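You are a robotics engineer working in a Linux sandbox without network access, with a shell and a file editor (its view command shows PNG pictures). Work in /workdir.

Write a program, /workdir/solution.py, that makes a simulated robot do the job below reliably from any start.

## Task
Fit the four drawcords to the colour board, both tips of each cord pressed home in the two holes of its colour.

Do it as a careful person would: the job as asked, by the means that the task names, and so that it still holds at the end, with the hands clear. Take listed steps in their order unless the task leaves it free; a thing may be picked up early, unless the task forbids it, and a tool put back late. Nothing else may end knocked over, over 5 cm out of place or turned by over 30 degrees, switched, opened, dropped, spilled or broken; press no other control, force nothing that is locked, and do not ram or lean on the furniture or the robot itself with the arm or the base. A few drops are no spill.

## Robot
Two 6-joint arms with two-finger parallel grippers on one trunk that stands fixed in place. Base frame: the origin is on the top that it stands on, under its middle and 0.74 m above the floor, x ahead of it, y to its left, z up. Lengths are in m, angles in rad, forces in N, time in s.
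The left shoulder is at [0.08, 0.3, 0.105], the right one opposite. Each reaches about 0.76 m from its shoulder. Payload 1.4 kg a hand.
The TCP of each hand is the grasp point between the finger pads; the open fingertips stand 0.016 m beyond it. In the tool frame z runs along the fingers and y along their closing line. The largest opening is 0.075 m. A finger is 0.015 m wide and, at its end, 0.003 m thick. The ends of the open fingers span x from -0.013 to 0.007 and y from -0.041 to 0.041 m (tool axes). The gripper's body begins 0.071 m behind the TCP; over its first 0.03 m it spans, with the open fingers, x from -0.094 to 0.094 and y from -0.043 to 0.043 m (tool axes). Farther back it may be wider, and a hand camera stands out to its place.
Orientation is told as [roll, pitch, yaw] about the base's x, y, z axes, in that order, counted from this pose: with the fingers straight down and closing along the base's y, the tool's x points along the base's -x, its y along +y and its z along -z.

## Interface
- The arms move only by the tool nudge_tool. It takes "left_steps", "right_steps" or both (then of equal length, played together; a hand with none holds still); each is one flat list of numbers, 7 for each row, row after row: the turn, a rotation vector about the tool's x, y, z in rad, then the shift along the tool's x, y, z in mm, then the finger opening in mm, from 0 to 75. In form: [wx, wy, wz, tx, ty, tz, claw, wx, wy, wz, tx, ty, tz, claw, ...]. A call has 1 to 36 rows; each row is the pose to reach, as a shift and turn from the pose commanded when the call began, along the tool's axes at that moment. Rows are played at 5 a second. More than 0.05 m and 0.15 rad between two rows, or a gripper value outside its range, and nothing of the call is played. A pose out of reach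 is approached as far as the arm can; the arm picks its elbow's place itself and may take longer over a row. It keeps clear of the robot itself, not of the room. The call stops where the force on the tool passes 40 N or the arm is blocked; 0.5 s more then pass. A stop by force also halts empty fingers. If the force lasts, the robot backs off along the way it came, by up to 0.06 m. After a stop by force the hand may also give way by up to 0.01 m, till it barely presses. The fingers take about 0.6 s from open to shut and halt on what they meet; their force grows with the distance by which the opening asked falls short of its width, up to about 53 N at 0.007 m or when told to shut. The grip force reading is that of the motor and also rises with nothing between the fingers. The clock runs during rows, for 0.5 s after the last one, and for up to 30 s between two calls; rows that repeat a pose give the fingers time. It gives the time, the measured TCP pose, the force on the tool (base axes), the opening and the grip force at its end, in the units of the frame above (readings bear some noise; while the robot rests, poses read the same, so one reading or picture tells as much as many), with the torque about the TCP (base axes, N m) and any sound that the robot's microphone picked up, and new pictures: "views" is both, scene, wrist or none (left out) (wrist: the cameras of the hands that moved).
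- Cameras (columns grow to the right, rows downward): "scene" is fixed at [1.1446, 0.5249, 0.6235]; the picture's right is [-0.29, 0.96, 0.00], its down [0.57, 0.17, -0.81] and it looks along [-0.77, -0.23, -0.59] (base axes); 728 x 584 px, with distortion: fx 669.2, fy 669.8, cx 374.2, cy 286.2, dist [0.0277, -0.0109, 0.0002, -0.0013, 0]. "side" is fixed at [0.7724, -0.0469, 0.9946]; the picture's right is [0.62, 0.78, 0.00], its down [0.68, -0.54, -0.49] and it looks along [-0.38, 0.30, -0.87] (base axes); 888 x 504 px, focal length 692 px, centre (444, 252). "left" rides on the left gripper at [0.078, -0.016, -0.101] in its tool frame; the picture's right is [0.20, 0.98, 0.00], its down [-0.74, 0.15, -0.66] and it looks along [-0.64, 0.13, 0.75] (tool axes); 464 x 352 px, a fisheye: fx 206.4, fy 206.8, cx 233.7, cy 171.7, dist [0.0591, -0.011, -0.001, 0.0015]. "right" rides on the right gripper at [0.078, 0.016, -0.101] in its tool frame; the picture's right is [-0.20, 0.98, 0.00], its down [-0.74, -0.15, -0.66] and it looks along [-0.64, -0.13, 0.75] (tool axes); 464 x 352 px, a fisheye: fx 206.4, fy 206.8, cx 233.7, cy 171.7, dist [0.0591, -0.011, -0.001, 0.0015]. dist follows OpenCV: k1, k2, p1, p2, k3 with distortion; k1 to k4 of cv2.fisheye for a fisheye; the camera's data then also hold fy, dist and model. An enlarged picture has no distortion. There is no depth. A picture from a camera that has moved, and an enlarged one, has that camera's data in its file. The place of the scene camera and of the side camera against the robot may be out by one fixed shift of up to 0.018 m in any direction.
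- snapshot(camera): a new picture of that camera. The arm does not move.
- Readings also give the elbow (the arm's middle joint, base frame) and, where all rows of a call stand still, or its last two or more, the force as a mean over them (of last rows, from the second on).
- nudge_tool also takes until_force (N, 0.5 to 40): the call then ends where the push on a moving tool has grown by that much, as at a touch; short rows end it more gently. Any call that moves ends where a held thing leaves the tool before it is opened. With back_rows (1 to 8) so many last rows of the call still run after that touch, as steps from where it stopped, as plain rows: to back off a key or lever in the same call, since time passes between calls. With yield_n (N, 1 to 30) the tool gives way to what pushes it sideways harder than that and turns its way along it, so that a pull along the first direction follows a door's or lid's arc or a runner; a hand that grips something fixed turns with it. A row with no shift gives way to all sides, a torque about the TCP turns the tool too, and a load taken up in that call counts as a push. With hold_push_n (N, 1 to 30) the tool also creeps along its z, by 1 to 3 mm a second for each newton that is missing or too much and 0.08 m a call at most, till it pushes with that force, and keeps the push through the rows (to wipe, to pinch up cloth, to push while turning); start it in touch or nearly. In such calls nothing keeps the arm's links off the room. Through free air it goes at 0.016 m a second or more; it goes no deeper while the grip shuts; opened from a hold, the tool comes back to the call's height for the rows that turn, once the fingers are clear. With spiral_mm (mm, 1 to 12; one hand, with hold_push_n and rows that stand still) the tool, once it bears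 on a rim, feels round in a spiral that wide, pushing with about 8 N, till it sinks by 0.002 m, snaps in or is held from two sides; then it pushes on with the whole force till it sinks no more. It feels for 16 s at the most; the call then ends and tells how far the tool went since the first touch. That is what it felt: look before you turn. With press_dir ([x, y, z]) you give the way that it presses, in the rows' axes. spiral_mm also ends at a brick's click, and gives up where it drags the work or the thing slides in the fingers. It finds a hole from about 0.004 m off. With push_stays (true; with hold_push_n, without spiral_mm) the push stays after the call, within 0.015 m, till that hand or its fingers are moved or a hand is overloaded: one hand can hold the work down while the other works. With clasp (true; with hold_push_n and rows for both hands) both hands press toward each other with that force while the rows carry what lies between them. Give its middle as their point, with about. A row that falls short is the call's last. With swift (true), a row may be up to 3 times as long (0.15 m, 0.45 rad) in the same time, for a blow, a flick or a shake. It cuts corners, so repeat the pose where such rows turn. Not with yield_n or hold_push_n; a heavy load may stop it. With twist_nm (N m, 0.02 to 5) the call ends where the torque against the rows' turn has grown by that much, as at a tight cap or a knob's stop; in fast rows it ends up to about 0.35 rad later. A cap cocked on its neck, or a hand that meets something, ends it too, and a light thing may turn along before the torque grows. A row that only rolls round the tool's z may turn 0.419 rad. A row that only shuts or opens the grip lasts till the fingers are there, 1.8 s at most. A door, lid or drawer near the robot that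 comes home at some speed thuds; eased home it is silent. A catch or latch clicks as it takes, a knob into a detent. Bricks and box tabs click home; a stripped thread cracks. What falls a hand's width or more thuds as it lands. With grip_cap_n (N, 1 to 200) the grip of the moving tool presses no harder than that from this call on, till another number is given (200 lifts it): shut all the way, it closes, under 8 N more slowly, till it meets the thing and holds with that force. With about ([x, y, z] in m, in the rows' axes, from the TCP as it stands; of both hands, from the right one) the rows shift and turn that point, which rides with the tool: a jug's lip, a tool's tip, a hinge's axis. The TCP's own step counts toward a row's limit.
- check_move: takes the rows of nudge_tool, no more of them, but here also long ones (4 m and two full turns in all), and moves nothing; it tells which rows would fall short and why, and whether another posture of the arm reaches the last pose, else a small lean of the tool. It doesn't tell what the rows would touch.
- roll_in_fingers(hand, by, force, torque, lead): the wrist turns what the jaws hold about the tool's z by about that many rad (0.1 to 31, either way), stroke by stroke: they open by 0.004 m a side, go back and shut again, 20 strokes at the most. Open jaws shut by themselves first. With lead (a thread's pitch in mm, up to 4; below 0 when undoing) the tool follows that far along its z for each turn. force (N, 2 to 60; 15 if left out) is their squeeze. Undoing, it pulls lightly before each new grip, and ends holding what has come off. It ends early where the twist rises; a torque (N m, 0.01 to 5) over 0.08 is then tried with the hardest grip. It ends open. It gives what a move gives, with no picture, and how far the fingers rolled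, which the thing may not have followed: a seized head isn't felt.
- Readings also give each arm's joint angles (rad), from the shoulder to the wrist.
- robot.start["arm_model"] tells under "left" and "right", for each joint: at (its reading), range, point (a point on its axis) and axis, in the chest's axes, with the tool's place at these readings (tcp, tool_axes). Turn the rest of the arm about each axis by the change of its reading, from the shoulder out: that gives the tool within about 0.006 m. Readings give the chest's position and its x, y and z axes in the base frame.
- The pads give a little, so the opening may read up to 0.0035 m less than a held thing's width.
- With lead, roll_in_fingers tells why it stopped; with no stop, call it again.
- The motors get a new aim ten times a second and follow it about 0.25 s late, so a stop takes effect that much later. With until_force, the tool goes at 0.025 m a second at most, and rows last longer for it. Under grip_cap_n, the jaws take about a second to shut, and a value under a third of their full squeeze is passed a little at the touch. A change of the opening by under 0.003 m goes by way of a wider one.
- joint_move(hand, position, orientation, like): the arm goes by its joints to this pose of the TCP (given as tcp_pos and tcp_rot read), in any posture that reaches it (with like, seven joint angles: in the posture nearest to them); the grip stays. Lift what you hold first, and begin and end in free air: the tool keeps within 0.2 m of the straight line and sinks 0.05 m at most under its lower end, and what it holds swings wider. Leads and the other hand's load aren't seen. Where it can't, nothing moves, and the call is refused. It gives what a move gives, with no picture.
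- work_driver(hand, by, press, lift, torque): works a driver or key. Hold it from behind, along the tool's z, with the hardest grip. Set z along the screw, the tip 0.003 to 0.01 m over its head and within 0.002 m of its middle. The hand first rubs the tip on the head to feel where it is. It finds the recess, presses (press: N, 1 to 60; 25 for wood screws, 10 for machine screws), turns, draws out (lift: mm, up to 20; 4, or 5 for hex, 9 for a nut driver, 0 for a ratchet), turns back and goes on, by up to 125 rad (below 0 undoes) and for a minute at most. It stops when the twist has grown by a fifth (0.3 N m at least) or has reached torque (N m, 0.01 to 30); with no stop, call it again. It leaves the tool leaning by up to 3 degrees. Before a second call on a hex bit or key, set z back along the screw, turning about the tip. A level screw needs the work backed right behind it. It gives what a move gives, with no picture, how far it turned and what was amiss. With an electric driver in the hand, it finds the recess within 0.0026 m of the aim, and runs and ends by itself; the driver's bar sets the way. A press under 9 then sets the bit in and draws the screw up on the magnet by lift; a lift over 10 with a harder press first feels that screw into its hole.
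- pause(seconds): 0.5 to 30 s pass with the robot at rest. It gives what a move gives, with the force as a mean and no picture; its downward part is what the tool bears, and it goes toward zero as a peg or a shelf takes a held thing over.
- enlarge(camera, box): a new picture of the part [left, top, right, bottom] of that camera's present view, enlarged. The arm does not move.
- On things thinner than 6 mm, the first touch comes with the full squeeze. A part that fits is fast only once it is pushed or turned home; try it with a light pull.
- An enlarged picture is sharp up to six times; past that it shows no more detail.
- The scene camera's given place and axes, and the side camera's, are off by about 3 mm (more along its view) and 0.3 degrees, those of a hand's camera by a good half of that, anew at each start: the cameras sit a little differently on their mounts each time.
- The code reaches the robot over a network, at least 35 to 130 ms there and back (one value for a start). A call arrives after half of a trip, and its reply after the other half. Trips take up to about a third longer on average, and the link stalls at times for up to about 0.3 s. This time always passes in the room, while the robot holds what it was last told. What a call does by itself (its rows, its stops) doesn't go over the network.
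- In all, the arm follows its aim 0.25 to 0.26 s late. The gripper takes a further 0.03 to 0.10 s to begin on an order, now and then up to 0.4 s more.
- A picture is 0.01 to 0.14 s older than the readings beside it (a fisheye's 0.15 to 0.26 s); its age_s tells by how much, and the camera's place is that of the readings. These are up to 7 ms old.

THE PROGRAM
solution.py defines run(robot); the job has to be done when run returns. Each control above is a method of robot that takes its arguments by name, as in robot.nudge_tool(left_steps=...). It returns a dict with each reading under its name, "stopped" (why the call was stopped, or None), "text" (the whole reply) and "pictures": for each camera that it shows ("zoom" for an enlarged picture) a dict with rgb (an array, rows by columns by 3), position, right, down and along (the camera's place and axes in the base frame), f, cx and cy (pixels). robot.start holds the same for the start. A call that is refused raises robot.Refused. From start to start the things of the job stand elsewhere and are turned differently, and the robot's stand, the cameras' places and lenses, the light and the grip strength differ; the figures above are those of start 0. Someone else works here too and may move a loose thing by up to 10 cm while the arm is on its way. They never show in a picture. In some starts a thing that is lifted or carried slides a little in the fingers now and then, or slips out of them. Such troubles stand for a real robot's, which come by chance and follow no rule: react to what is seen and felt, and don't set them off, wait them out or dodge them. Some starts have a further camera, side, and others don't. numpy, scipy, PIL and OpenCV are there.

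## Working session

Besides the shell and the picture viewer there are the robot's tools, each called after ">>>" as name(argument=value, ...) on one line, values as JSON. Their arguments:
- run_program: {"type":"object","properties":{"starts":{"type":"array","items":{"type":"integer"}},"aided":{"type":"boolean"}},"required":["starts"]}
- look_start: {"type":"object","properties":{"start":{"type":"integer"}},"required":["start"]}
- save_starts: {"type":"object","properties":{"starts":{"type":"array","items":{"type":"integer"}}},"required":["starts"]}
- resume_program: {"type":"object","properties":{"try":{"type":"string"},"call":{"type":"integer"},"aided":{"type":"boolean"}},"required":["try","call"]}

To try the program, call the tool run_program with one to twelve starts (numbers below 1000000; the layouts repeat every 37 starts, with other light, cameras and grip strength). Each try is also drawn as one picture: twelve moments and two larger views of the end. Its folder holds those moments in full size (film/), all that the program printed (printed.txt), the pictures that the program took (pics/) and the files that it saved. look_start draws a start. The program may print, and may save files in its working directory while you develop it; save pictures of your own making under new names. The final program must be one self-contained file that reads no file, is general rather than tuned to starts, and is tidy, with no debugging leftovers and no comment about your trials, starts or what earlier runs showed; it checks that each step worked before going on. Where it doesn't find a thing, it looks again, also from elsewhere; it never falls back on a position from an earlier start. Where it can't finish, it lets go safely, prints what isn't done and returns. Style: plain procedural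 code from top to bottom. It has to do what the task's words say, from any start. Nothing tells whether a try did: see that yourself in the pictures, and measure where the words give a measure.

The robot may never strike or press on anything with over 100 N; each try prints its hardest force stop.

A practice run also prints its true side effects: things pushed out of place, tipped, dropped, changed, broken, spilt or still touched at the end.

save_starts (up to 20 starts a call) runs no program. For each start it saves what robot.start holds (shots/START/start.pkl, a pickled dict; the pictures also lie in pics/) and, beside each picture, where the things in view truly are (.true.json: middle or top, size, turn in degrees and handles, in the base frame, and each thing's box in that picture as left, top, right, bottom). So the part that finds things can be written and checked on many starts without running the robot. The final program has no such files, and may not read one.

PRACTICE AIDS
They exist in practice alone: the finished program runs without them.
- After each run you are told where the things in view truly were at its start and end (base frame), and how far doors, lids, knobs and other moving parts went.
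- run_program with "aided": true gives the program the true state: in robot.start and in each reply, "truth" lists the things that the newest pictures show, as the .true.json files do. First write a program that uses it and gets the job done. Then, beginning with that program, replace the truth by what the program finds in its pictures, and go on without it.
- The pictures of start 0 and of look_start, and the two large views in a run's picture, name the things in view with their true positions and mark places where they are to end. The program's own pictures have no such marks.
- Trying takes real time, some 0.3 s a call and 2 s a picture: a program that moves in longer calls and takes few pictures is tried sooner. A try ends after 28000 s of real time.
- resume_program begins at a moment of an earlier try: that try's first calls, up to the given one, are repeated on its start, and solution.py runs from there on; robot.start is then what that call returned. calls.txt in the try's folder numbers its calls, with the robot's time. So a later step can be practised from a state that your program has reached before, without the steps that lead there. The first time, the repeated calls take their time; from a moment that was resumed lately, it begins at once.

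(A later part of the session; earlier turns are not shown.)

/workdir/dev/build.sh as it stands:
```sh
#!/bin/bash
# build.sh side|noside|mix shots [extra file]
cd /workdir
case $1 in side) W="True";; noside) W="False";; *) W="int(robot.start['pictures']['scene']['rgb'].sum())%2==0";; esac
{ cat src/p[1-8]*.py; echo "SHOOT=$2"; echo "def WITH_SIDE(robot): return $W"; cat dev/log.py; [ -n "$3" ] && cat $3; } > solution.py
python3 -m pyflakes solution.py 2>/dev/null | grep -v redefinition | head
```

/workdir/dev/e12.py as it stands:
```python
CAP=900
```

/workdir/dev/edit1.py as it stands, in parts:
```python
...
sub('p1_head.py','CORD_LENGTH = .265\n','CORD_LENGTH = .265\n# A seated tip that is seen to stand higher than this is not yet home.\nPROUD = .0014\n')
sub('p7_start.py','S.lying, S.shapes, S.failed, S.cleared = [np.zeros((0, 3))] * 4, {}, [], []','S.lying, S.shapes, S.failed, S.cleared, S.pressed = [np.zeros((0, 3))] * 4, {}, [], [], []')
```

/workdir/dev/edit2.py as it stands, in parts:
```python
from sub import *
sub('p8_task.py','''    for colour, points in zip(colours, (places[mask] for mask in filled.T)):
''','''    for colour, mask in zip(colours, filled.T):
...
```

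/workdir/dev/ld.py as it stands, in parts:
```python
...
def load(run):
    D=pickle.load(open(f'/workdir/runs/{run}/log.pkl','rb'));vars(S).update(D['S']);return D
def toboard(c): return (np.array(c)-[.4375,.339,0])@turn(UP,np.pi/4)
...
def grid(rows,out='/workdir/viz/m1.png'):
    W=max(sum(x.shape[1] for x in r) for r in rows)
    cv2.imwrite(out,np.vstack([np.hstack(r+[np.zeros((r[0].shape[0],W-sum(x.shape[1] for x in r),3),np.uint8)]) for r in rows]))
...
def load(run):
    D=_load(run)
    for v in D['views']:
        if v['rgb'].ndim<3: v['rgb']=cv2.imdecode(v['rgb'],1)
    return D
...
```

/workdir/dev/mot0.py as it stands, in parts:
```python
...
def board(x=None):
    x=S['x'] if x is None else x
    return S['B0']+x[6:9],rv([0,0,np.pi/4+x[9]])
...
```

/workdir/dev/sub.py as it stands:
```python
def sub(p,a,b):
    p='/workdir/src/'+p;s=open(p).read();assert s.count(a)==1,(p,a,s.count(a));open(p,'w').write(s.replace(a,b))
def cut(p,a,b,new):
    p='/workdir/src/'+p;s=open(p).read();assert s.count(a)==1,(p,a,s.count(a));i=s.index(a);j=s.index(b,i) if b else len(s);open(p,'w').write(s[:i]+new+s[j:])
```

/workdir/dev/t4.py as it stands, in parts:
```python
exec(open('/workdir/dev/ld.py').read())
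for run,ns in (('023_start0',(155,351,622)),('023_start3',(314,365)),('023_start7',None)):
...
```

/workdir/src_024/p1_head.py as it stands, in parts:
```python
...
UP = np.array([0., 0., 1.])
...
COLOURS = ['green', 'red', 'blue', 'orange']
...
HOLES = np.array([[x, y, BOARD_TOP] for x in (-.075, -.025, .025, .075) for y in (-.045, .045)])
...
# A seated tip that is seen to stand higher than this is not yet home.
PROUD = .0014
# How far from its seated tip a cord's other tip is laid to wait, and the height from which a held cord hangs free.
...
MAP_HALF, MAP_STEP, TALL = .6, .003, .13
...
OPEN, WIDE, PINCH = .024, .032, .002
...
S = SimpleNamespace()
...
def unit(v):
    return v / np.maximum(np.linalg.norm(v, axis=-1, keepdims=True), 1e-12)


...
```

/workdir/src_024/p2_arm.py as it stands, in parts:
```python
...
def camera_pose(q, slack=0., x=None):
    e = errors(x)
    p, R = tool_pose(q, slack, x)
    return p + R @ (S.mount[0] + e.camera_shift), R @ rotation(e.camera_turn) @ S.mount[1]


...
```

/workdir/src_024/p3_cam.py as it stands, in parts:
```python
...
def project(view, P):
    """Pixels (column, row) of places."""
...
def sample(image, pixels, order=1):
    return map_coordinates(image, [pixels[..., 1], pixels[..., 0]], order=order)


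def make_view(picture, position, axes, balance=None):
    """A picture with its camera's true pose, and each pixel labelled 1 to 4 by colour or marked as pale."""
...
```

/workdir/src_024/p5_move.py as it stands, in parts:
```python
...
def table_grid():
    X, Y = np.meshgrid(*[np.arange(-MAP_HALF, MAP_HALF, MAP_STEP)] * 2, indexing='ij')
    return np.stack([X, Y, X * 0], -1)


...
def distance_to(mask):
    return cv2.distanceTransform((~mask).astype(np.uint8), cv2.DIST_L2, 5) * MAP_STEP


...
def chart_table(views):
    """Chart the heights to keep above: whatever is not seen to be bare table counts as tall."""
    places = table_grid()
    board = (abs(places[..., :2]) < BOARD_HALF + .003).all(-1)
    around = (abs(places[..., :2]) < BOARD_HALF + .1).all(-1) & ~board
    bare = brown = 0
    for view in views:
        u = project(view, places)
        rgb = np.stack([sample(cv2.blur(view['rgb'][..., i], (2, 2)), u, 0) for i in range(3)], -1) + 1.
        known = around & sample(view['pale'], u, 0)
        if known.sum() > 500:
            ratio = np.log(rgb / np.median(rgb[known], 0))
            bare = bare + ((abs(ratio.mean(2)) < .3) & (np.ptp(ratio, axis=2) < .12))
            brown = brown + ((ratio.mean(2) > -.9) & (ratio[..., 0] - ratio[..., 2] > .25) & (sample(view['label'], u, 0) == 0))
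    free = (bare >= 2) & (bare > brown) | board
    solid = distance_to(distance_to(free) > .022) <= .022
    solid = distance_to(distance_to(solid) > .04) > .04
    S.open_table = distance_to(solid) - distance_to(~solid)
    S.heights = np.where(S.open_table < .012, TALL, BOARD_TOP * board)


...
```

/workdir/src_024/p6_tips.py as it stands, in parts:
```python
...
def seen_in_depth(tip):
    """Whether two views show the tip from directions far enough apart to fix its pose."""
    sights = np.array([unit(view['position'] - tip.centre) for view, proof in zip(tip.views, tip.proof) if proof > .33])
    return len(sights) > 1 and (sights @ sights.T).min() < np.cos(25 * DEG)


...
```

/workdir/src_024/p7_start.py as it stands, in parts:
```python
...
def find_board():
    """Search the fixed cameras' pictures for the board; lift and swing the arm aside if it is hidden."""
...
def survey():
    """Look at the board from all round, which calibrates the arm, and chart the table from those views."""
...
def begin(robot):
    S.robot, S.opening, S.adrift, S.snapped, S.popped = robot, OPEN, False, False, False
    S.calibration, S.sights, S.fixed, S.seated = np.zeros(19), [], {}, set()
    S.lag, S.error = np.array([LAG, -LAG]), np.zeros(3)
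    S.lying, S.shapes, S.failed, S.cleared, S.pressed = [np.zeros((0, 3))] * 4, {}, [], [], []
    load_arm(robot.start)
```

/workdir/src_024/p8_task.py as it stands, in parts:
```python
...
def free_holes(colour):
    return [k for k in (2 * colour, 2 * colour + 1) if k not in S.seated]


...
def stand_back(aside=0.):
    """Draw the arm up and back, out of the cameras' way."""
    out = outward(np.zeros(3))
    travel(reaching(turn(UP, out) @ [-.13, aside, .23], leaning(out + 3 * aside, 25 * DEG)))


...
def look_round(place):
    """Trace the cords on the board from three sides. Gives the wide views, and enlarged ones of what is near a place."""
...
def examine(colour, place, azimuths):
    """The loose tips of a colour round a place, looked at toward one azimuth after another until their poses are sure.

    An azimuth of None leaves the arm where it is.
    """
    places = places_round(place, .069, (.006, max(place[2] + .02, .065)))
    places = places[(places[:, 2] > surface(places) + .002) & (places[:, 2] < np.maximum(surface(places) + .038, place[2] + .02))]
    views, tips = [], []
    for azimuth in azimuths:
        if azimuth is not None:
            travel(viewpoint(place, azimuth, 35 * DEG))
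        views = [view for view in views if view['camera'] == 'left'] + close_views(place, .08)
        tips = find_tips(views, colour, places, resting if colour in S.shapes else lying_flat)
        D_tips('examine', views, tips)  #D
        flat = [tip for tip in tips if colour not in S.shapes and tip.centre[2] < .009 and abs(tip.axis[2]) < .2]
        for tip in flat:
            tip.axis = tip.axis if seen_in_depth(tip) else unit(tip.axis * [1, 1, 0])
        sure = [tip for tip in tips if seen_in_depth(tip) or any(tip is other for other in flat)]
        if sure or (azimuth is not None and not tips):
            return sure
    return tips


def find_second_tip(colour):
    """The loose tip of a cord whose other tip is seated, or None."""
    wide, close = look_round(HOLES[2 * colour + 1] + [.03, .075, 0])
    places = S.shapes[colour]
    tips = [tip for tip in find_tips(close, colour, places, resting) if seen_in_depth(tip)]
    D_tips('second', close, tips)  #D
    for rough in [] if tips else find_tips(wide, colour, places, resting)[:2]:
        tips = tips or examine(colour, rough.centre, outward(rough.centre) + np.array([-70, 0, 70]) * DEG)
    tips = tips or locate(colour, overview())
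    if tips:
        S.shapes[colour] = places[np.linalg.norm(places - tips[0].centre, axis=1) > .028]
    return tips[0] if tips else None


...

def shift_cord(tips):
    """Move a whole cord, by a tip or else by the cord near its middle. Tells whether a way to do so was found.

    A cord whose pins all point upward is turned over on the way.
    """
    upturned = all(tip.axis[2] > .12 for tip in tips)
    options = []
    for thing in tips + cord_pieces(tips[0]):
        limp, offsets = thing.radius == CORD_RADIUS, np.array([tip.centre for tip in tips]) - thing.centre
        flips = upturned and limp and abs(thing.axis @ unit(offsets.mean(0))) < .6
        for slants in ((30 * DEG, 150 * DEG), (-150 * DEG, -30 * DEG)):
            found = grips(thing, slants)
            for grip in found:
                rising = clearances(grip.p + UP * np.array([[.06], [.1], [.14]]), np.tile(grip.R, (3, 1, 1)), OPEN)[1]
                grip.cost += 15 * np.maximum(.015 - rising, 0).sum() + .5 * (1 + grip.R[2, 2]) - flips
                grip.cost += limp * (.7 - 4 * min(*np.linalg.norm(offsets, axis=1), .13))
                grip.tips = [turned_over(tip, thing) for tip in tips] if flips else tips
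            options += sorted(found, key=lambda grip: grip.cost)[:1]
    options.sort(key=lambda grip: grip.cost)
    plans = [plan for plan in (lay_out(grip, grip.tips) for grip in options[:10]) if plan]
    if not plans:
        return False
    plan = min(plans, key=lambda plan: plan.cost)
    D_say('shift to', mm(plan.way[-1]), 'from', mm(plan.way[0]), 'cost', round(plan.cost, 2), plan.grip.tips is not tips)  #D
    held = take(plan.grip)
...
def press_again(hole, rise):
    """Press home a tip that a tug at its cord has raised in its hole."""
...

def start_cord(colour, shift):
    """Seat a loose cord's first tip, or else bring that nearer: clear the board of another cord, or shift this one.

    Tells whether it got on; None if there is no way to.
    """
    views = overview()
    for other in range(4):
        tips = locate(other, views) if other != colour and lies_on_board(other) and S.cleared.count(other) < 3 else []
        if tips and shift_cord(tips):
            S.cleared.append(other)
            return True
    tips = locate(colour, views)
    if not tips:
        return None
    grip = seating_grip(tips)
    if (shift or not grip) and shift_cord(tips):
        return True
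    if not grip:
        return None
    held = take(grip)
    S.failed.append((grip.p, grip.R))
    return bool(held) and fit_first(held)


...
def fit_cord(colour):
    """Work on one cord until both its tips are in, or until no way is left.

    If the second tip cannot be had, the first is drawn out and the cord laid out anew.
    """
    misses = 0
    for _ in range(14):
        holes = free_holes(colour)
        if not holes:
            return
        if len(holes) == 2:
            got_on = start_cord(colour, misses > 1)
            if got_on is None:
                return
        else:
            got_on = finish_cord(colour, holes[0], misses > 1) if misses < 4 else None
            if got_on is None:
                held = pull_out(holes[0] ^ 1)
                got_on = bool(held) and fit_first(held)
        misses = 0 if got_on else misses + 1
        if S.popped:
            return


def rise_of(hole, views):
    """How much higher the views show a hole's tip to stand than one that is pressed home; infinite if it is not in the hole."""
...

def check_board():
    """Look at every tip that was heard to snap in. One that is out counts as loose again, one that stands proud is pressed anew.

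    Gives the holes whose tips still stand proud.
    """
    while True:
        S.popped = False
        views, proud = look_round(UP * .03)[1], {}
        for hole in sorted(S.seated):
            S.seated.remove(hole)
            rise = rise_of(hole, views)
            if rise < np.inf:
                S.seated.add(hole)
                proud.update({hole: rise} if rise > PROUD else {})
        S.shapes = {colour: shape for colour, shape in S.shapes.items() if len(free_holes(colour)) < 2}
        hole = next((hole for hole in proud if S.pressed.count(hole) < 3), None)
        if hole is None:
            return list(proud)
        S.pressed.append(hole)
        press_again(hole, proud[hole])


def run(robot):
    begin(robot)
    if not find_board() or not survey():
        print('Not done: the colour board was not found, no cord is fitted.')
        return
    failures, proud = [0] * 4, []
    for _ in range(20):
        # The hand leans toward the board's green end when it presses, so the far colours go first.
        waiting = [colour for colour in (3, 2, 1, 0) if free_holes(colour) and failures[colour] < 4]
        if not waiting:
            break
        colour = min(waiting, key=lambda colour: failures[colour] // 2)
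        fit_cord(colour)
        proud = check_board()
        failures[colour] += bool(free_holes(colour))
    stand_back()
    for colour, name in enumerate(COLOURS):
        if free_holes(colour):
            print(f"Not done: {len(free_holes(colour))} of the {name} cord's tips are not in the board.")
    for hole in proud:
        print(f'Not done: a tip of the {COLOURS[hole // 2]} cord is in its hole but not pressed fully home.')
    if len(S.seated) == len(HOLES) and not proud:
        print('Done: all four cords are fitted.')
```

```bash
cd /workdir; cat > dev/t5.py <<'E'
exec(open('/workdir/dev/ld.py').read())
import json
ims=[]
for run in sys.argv[1:]:
    D=pickle.load(open(f'/workdir/runs/{run}/log.pkl','rb'));H=D['S']['heights']
    im=np.dstack([np.where(H>.1,90,np.where(H>0,200,255))]*3).astype(np.uint8)
    for c,s,col in (([.141,.05],[.12,.118],(0,0,255)),):
        P=toboard([*c,0])+np.array([[1,1,0],[1,-1,0],[-1,-1,0],[-1,1,0]])*[s[0]/2,s[1]/2,0]
        cv2.polylines(im,[np.rint((P[:,1::-1]+MAP_HALF)/MAP_STEP).astype(np.int32)],True,col)
    im=np.ascontiguousarray(im.transpose(1,0,2)[::-1]);cv2.putText(im,run,(5,15),0,.5,(0,255,0));ims.append(im)
grid([ims[i:i+4] for i in range(0,len(ims),4)])
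E
python3 dev/t5.py 024_start{6,8,10,12,14,15,16,18}; python3 - <<'E'
import cv2,numpy as np
a=cv2.imread('/workdir/viz/m1.png');b=cv2.imread('/workdir/shots/14/pics/000_scene.png')
b=cv2.resize(b,None,fx=800/584,fy=800/584);cv2.imwrite('/workdir/viz/m1.png',np.hstack([a,b[:800,:600]]))
E
```

```text
(no output)
```

View /workdir/viz/m1.png

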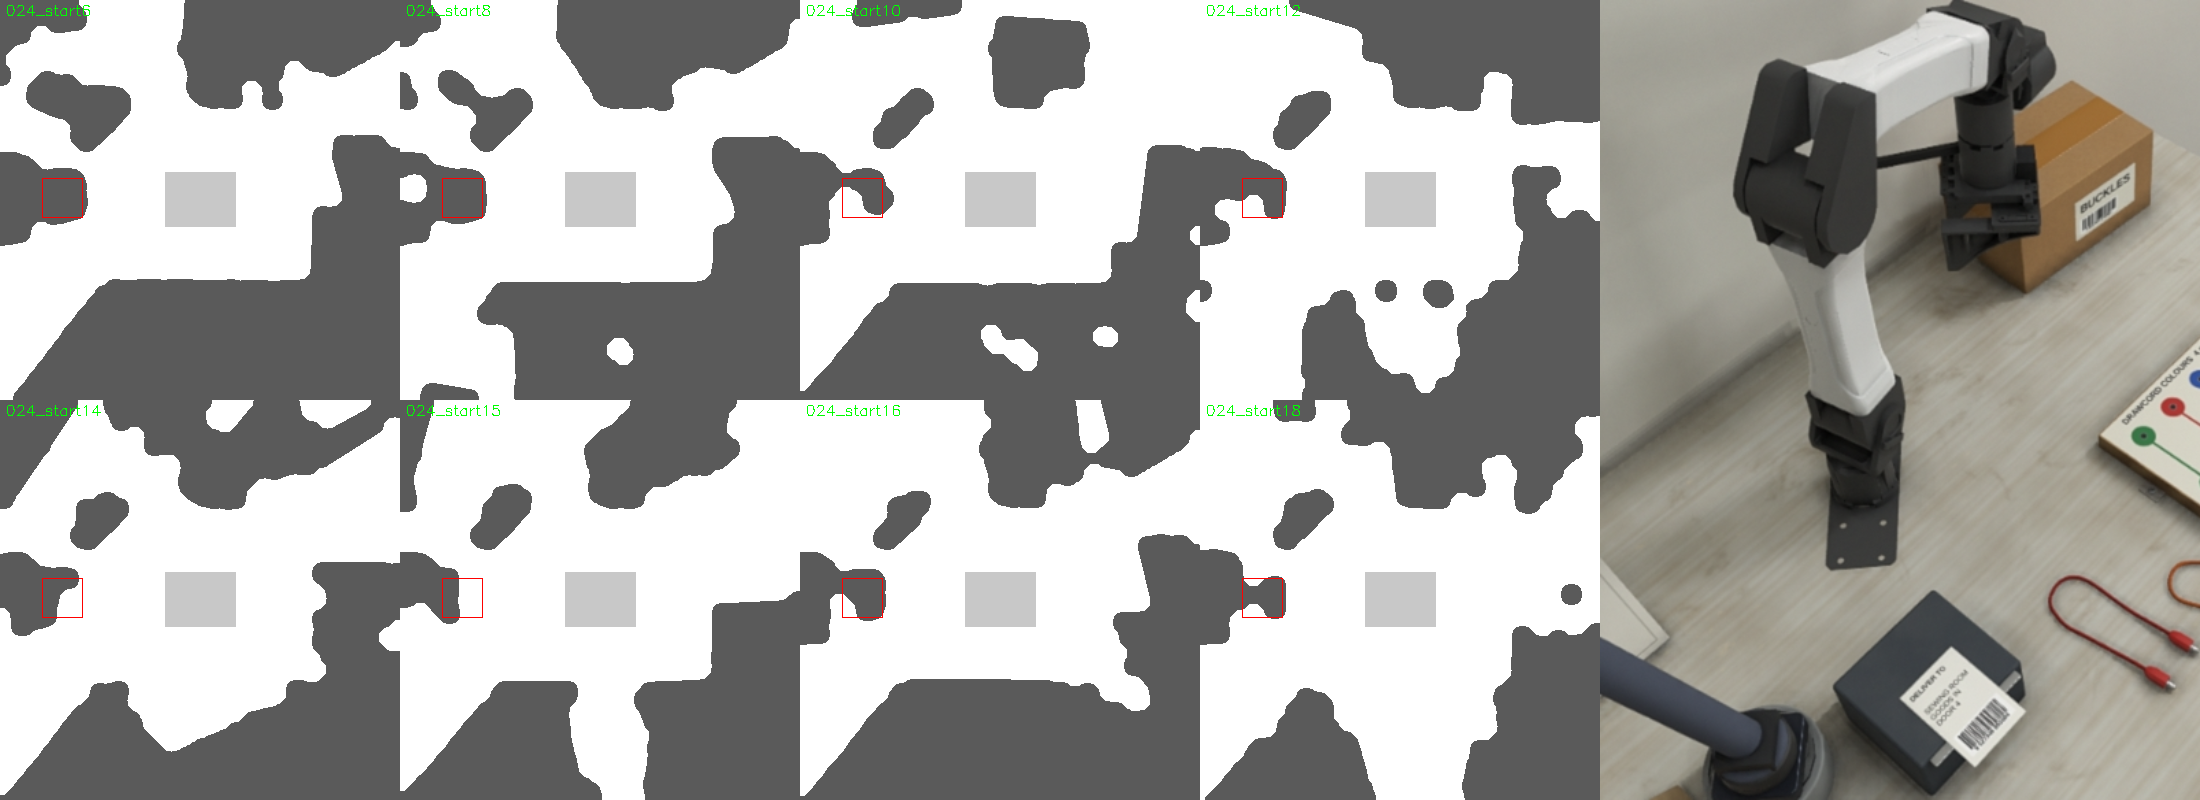

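```bash
cd /workdir; ls runs/024_start14/pics | head -40 | tr '\n' ' '; cat runs/024_start14/pics/$(ls runs/024_start14/pics | grep left.json | head -1); cat > dev/t6.py <<'E'
exec(open('/workdir/dev/ld.py').read())
import json
def survey_views(run):
    D=pickle.load(open(f'/workdir/runs/{run}/log.pkl','rb'));vars(S).update(D['S'])
    L=[l for l in D['log']]
    fs=sorted(glob.glob(f'/workdir/runs/{run}/pics/*.png'));V=[];k=0;seenleft=0
    for f in fs:
        cam=f[:-4].split('_')[-1];j=json.load(open(f[:-4]+'.json'));pic=dict({a:np.array(b) if isinstance(b,list) else b for a,b in j.items()},rgb=cv2.imread(f)[:,:,::-1].copy(),camera=cam)
        if cam=='left':
            if k==9: break
            V.append(make_view(pic,*camera_pose(S.sights[k][0],S.sights[k][1])));k+=1
        elif cam in S.fixed and k>0:
            if sum(v['camera']==cam for v in V)<2: V.append(make_view(pic,S.fixed[cam]['position'],S.fixed[cam]['axes']))
    return V
if __name__=='__main__':
    V=survey_views(sys.argv[1]);P=table_grid();ims=[]
    for v in V:
        u=project(v,P).astype(np.float32);im=cv2.remap(v['rgb'][:,:,::-1],u[...,0],u[...,1],cv2.INTER_LINEAR)
        Q=toboard([.141,.05,0])+np.array([[1,1,0],[1,-1,0],[-1,-1,0],[-1,1,0]])*.06
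        cv2.polylines(im,[np.rint((Q[:,1::-1]+MAP_HALF)/MAP_STEP).astype(np.int32)],True,(0,0,255))
        ims.append(np.ascontiguousarray(im.transpose(1,0,2)[::-1]))
    grid([ims[i:i+4] for i in range(0,len(ims),4)])
E
python3 dev/t6.py 024_start14
```

```text
000_left.json 000_left.png 000_right.json 000_right.png 000_scene.json 000_scene.png 000_side.json 000_side.png 001_scene.json 001_scene.png 005_left.json 005_left.png 007_left.json 007_left.png 008_scene.json 008_scene.png 009_zoom.json 009_zoom.png 010_side.json 010_side.png 011_zoom.json 011_zoom.png 013_left.json 013_left.png 016_left.json 016_left.png 019_left.json 019_left.png 022_left.json 022_left.png 024_left.json 024_left.png 027_left.json 027_left.png 029_left.json 029_left.png 030_scene.json 030_scene.png 031_side.json 031_side.png {"position": [0.0838, 0.5233, 0.225], "right": [-0.2017, 0.9795, 0.0052], "down": [0.7402, 0.1489, 0.6557], "along": [0.6414, 0.1361, -0.755], "f": 206.4, "cx": 233.7, "cy": 171.7, "fy": 206.8, "dist": [0.0591, -0.011, -0.001, 0.0015], "model": "fisheye", "age_s": 0.237}
```

View /workdir/viz/m1.png

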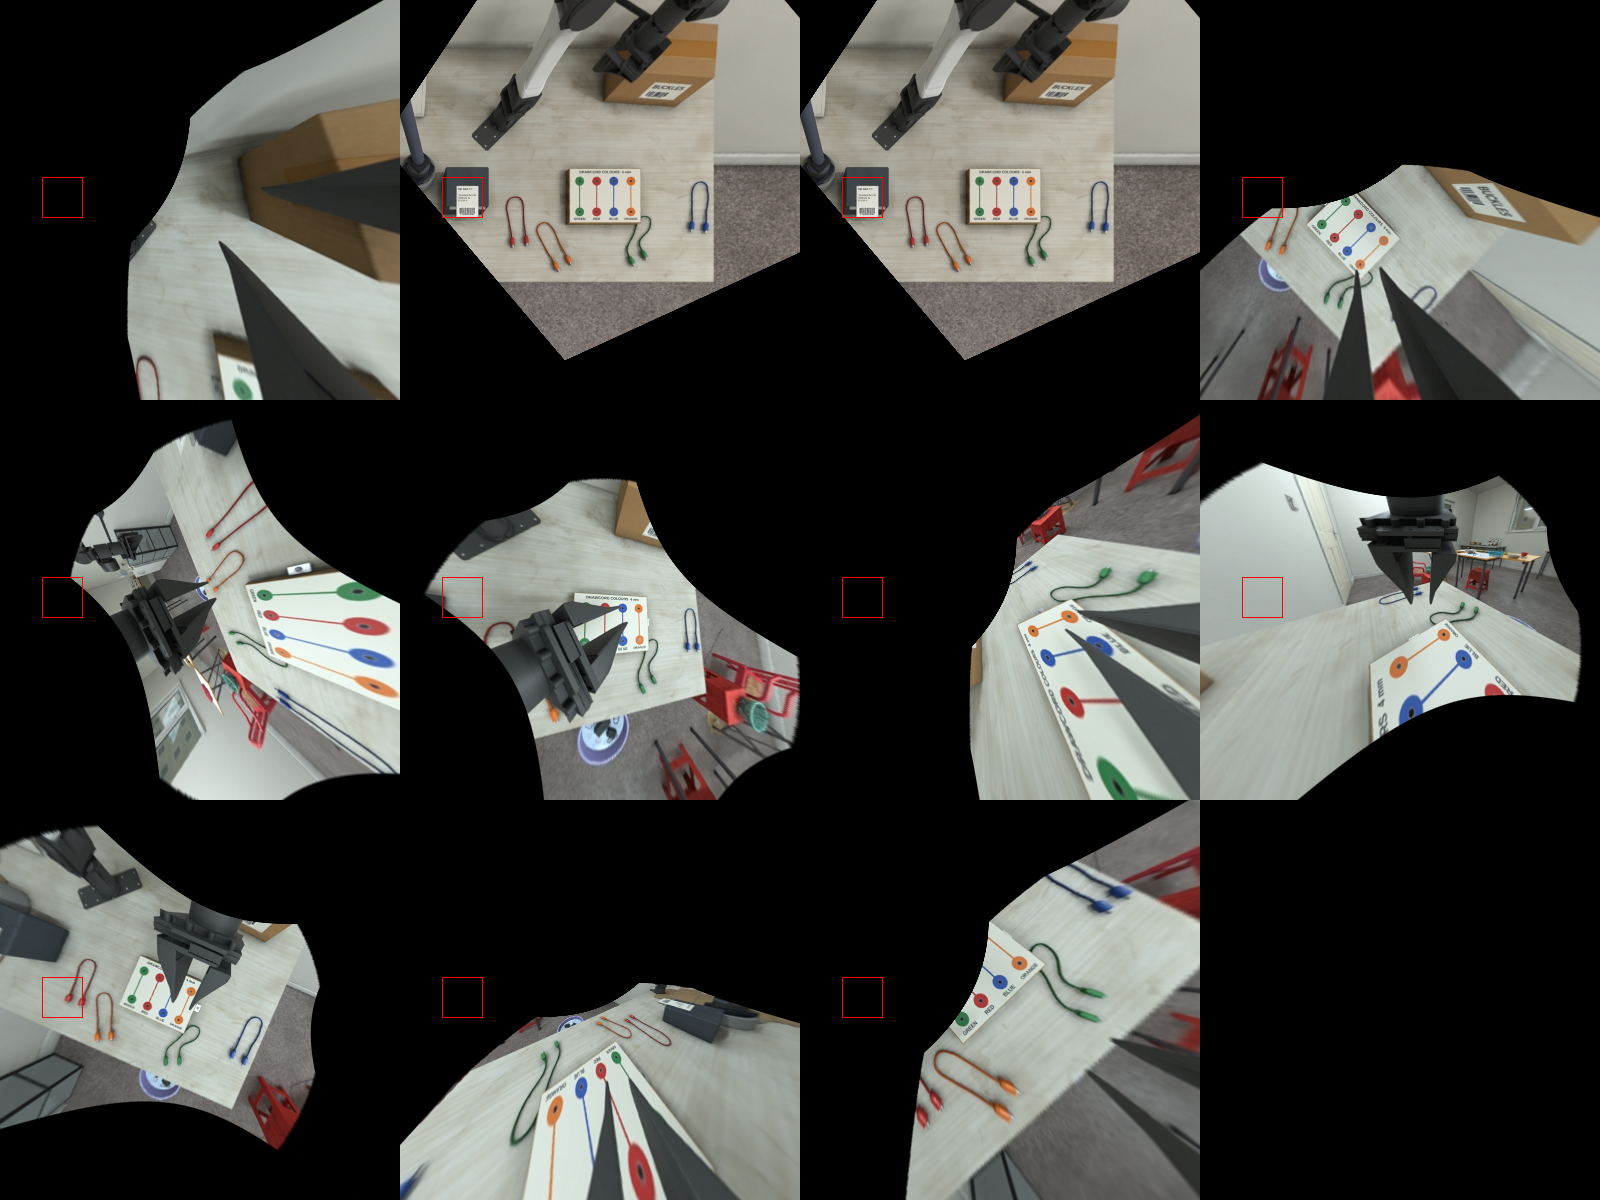

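```bash
cd /workdir; sed -i "s|    for f in fs:|    for f in [f for f in fs if not os.path.basename(f).startswith(('000','001'))]:|; s|            if k==9: break|            if k==9: break|" dev/t6.py; cat > dev/edit3.py <<'E'
from sub import *
sub('p5_move.py','    bare = brown = 0\n','    bare = brown = dark = 0\n')
sub('p5_move.py','''            bare = bare + ((abs(ratio.mean(2)) < .3) & (np.ptp(ratio, axis=2) < .12))
            brown = brown + ((ratio.mean(2) > -.9) & (ratio[..., 0] - ratio[..., 2] > .25) & (sample(view['label'], u, 0) == 0))
''','''            shade, plain = ratio.mean(2), sample(view['label'], u, 0) == 0
            bare = bare + ((abs(shade) < .3) & (np.ptp(ratio, axis=2) < .12))
            brown = brown + ((shade > -.9) & (ratio[..., 0] - ratio[..., 2] > .25) & plain)
            dark = dark + ((shade < -.7) & plain & (view['camera'] != 'left'))
''')
sub('p5_move.py','''    solid = distance_to(distance_to(free) > .022) <= .022
''','''    solid = (distance_to(distance_to(free) > .022) <= .022) | (distance_to(distance_to(free | (dark < 2)) > .008) <= .008)
''')
E
cd dev; python3 edit3.py; cd ..; cat > dev/t7.py <<'E'
exec(open('/workdir/dev/t6.py').read().split("if __name__")[0])
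ims=[]
for run in sys.argv[1:]:
    V=survey_views(run);old=S.heights;chart_table(V);H=S.heights
    im=np.dstack([np.where(H>.1,90,np.where(H>0,200,255))]*3).astype(np.uint8);im[(H>.1)&(old<.1)]=(200,100,0);im[(H<.1)&(old>.1)]=(0,200,200)
    P=toboard([.141,.05,0])+np.array([[1,1,0],[1,-1,0],[-1,-1,0],[-1,1,0]])*.06
    cv2.polylines(im,[np.rint((P[:,1::-1]+MAP_HALF)/MAP_STEP).astype(np.int32)],True,(0,0,255))
    im=np.ascontiguousarray(im.transpose(1,0,2)[::-1])[60:330];cv2.putText(im,run+' %d'%len(V),(5,15),0,.5,(0,255,0));ims.append(im)
grid([ims[i:i+4] for i in range(0,len(ims),4)])
E
python3 dev/t7.py 024_start{6,8,10,12,14,15,16,18} 023_start{0,1,3,5,6,7,8,9}
```

```text
(no output)
```

View /workdir/viz/m1.png

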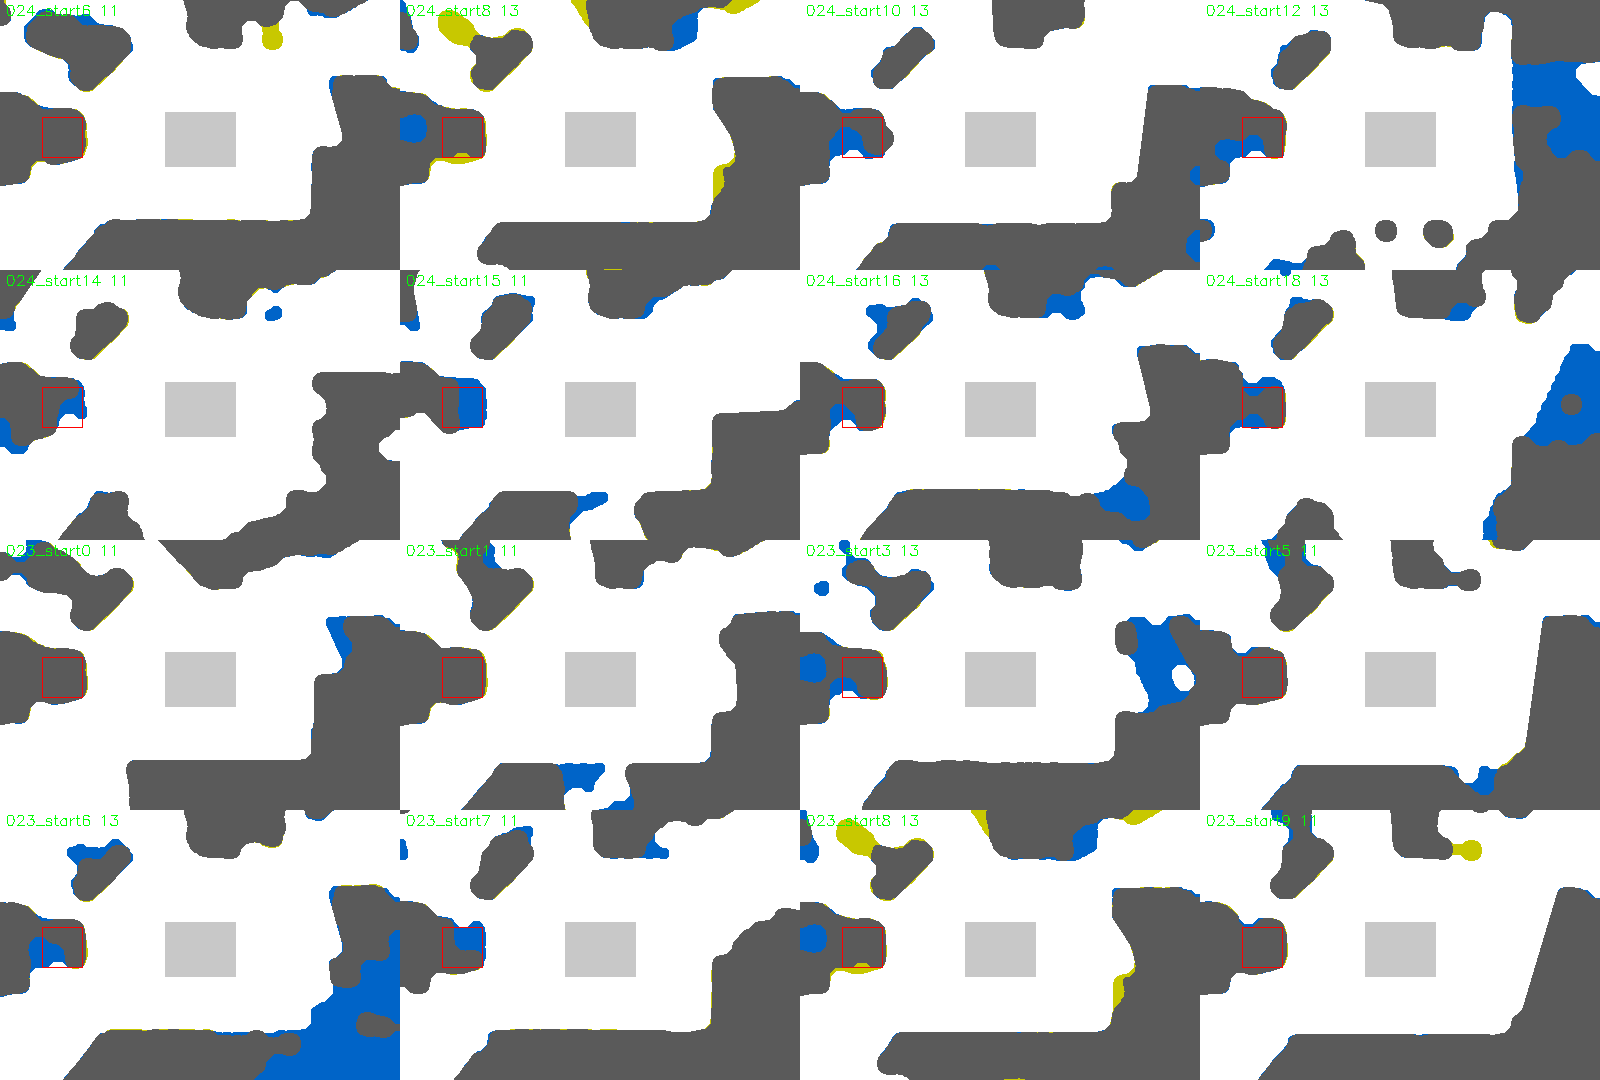

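```bash
cd /workdir; cat > dev/edit4.py <<'E'
from sub import *
cut('p8_task.py','        flat = [tip for tip in tips if colour not in S.shapes','def find_second_tip','''        if any(map(seen_in_depth, tips)) or (azimuth is not None and not tips):
            break
    sure = []
    for tip in tips:
        if seen_in_depth(tip):
            sure.append(tip)
        elif colour not in S.shapes and tip.centre[2] < .009 and abs(tip.axis[2]) < .2:
            tip.axis = unit(tip.axis * [1, 1, 0])
            sure.append(tip)
    return sure or tips


''')
sub('p8_task.py','upturned = all(tip.axis[2] > .12 for tip in tips)','upturned = np.mean([tip.axis[2] for tip in tips]) > .1')
sub('p8_task.py','A cord whose pins all point upward','A cord whose pins point upward')
sub('p8_task.py','''                grip.cost += limp * (.7 - 4 * min(*np.linalg.norm(offsets, axis=1), .13))
''','''                grip.cost += .7 - 4 * min(*np.linalg.norm(offsets, axis=1), .13) if limp else crowded(tips)
''')
sub('p8_task.py','def shift_cord(','''def crowded(tips):
    """Whether a cord's tips lie too close together for a finger to go between them."""
    return len(tips) > 1 and np.linalg.norm(tips[0].centre - tips[1].centre) < .021


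def shift_cord(''')
sub('p8_task.py','def start_cord(colour, shift):','def start_cord(colour, misses):')
sub('p8_task.py','if (shift or not grip) and shift_cord(tips):','if (not grip or misses > (0 if crowded(tips) else 1)) and shift_cord(tips):')
sub('p8_task.py','start_cord(colour, misses > 1)','start_cord(colour, misses)')
cut('p8_task.py','def run(robot):',None,'''def fit_all():
    """Fit one cord after another, and check the whole board after each."""
    failures = [0] * 4
    for _ in range(20):
        # The hand leans toward the board's green end when it presses, so the far colours go first.
        waiting = [colour for colour in (3, 2, 1, 0) if free_holes(colour) and failures[colour] < 4]
        if not waiting:
            break
        colour = min(waiting, key=lambda colour: failures[colour] // 2)
        fit_cord(colour)
        check_board()
        failures[colour] += bool(free_holes(colour))
    stand_back()


def run(robot):
    begin(robot)
    try:
        if find_board() and survey():
            fit_all()
        else:
            print('The colour board was not found.')
    except robot.Refused as refusal:
        print(f'The robot refused a call: {refusal}')
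        robot.nudge_tool(left_steps=[0, 0, 0, 0, 0, 0, OPEN * 1000] * 4 + [0, 0, 0, 0, 0, -40, OPEN * 1000])
    for colour, name in enumerate(COLOURS):
        if free_holes(colour):
            print(f"Not done: {len(free_holes(colour))} of the {name} cord's tips are not in the board.")
    for hole in S.proud:
        print(f'Not done: a tip of the {COLOURS[hole // 2]} cord is in its hole but not pressed fully home.')
    if len(S.seated) == len(HOLES) and not S.proud:
        print('Done: all four cords are fitted.')
''')
cut('p8_task.py','def check_board():','def fit_all','''def check_board():
    """Look at every tip that was heard to snap in: one that is out counts as loose again, one that stands proud is pressed anew."""
    while True:
        S.popped, S.proud = False, {}
        views = look_round(UP * .03)[1]
        for hole in sorted(S.seated):
            S.seated.remove(hole)
            rise = rise_of(hole, views)
            if rise < np.inf:
                S.seated.add(hole)
            if PROUD < rise < np.inf:
                S.proud[hole] = rise
        S.shapes = {colour: shape for colour, shape in S.shapes.items() if len(free_holes(colour)) < 2}
        hole = next((hole for hole in S.proud if S.pressed.count(hole) < 3), None)
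        if hole is None:
            return
        S.pressed.append(hole)
        press_again(hole, S.proud[hole])


''')
sub('p7_start.py','S.calibration, S.sights, S.fixed, S.seated = np.zeros(19), [], {}, set()','S.calibration, S.sights, S.fixed, S.seated, S.proud = np.zeros(19), [], {}, set(), {}')
E
cd dev; python3 edit4.py; cd ..; grep -h "\] check" runs/024_*/trace.txt | python3 -c "
import sys,re,collections
C=collections.defaultdict(list)
for l in sys.stdin:
    m=re.match(r'\[\d+ \d+s\] check \d [\d.]+ (-?[\d.]+) 1 \w\[(-?\d+), (-?\d+), (-?\d+)\].*e\[(-?\d+), (-?\d+), (-?\d+)\]',l)
    C[int(m[4])-int(m[7])].append(float(m[1]))
for k in sorted(C): v=sorted(C[k]);print(k,len(v),v[:3],v[len(v)//2],v[-8:])
"; grep -B12 -A6 "pressed again" runs/024_start12/trace.txt | cut -c1-130; dev/build.sh mix 1 dev/e12.py
```

```text
29 158 [-0.5, -0.5, -0.5] 0.2 [0.9, 1.0, 1.0, 1.0, 1.2, 1.2, 1.2, 1.3]
30 4 [-0.5, 0.4, 0.6] 0.6 [-0.5, 0.4, 0.6, 1.4]
[114 166s] press 5 [1.5, -1.0, -4.6] F [-0.4, 0.5, 5.4]
[115 168s] press 12 [0.5, -0.1, -8.4] F [-0.1, -0.2, 13.2]
   ! 116 170.3 None ['heard: snap']
[116 170s] press 18 [-1.0, -0.5, -12.4] F [0.8, -0.6, 17.9]
[119 175s] seated [6, 7]
[130 186s] shapes {3: (87, [11, -44, 53], [80, 43, 107])}
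[130 186s] check 6 1.00 1.4 1 o[76, -45, 30] az29 tilt0 p[0.62 0.67 0.59 0.52 0.4 ] b0.01 e[0, -3, 0]/3 
[130 186s] check 7 1.00 0.4 1 o[75, 45, 29] az106 tilt1 p[0.56 0.6  0.52 0.53 0.4 ] b0.01 e[-1, -2, 0]/1 
[130 186s] take 0.006 slant 30 cost 0.03 [ 0.43  0.25 -0.87] [69.9, -47.9, 44.6]
[135 191s] again 1 o[76, -45, 30] az-175 tilt1 p[0.53 0.4  0.4 ] b0.02 e[-1, -2, 0]/3 
[138 196s] down [0.1, -0.5, 0.7] F [0.7, -0.2, 1.9] open 0.0317
[139 198s] shut [-0.3, -1.1, 0.1] F [-0.6, -0.9, 3.0] open 0.011
[140 201s] pressed again [-1.7, -1.0, -12.7] F [1.3, 0.5, 15.3]
[154 214s] shapes {3: (93, [10, -46, 53], [80, 42, 106])}
[154 214s] check 6 1.00 0.6 1 o[76, -45, 30] az-25 tilt1 p[0.6  0.66 0.55 0.51 0.4 ] b0.01 e[0, -2, 1]/3 
[154 214s] check 7 1.00 0.1 1 o[75, 45, 29] az-177 tilt0 p[0.48 0.6  0.51 0.54 0.4 ] b0.01 e[-1, -2, 0]/1 
[154 214s] ===== blue
[166 220s] chart [758, 711, 704, 0] [0, 0, 0, 0]
[166 220s] rough 4 b[262, -37, 7] az-84 tilt94 p[0.85] b0.03 e[-1, -2, 1]/90 | b[220, -41, 6] az-86 tilt89 p[0.81] b0.03 e[-1, -2,
```

```bash
cd /workdir; sed -i 's/^PROUD = .0014/PROUD = .0015/' src/p1_head.py; dev/build.sh mix 1 dev/e12.py; cat > dev/ev.sh <<'E'
#!/bin/bash
# events of a run
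for d in /workdir/runs/$1_start*; do echo "== $(basename $d) takes $(grep -c '\] take' $d/trace.txt)"; grep -h "pop\|thud\|left the\|pressed again\|second 0\|blocked\|out of reach\|True$\|Error\|rough 0" $d/trace.txt | sed 's/stopped in //; s/(left hand): //; s/; the commanded.*//' | cut -c1-110; done
E
chmod +x dev/ev.sh
```

```text
(no output)
```

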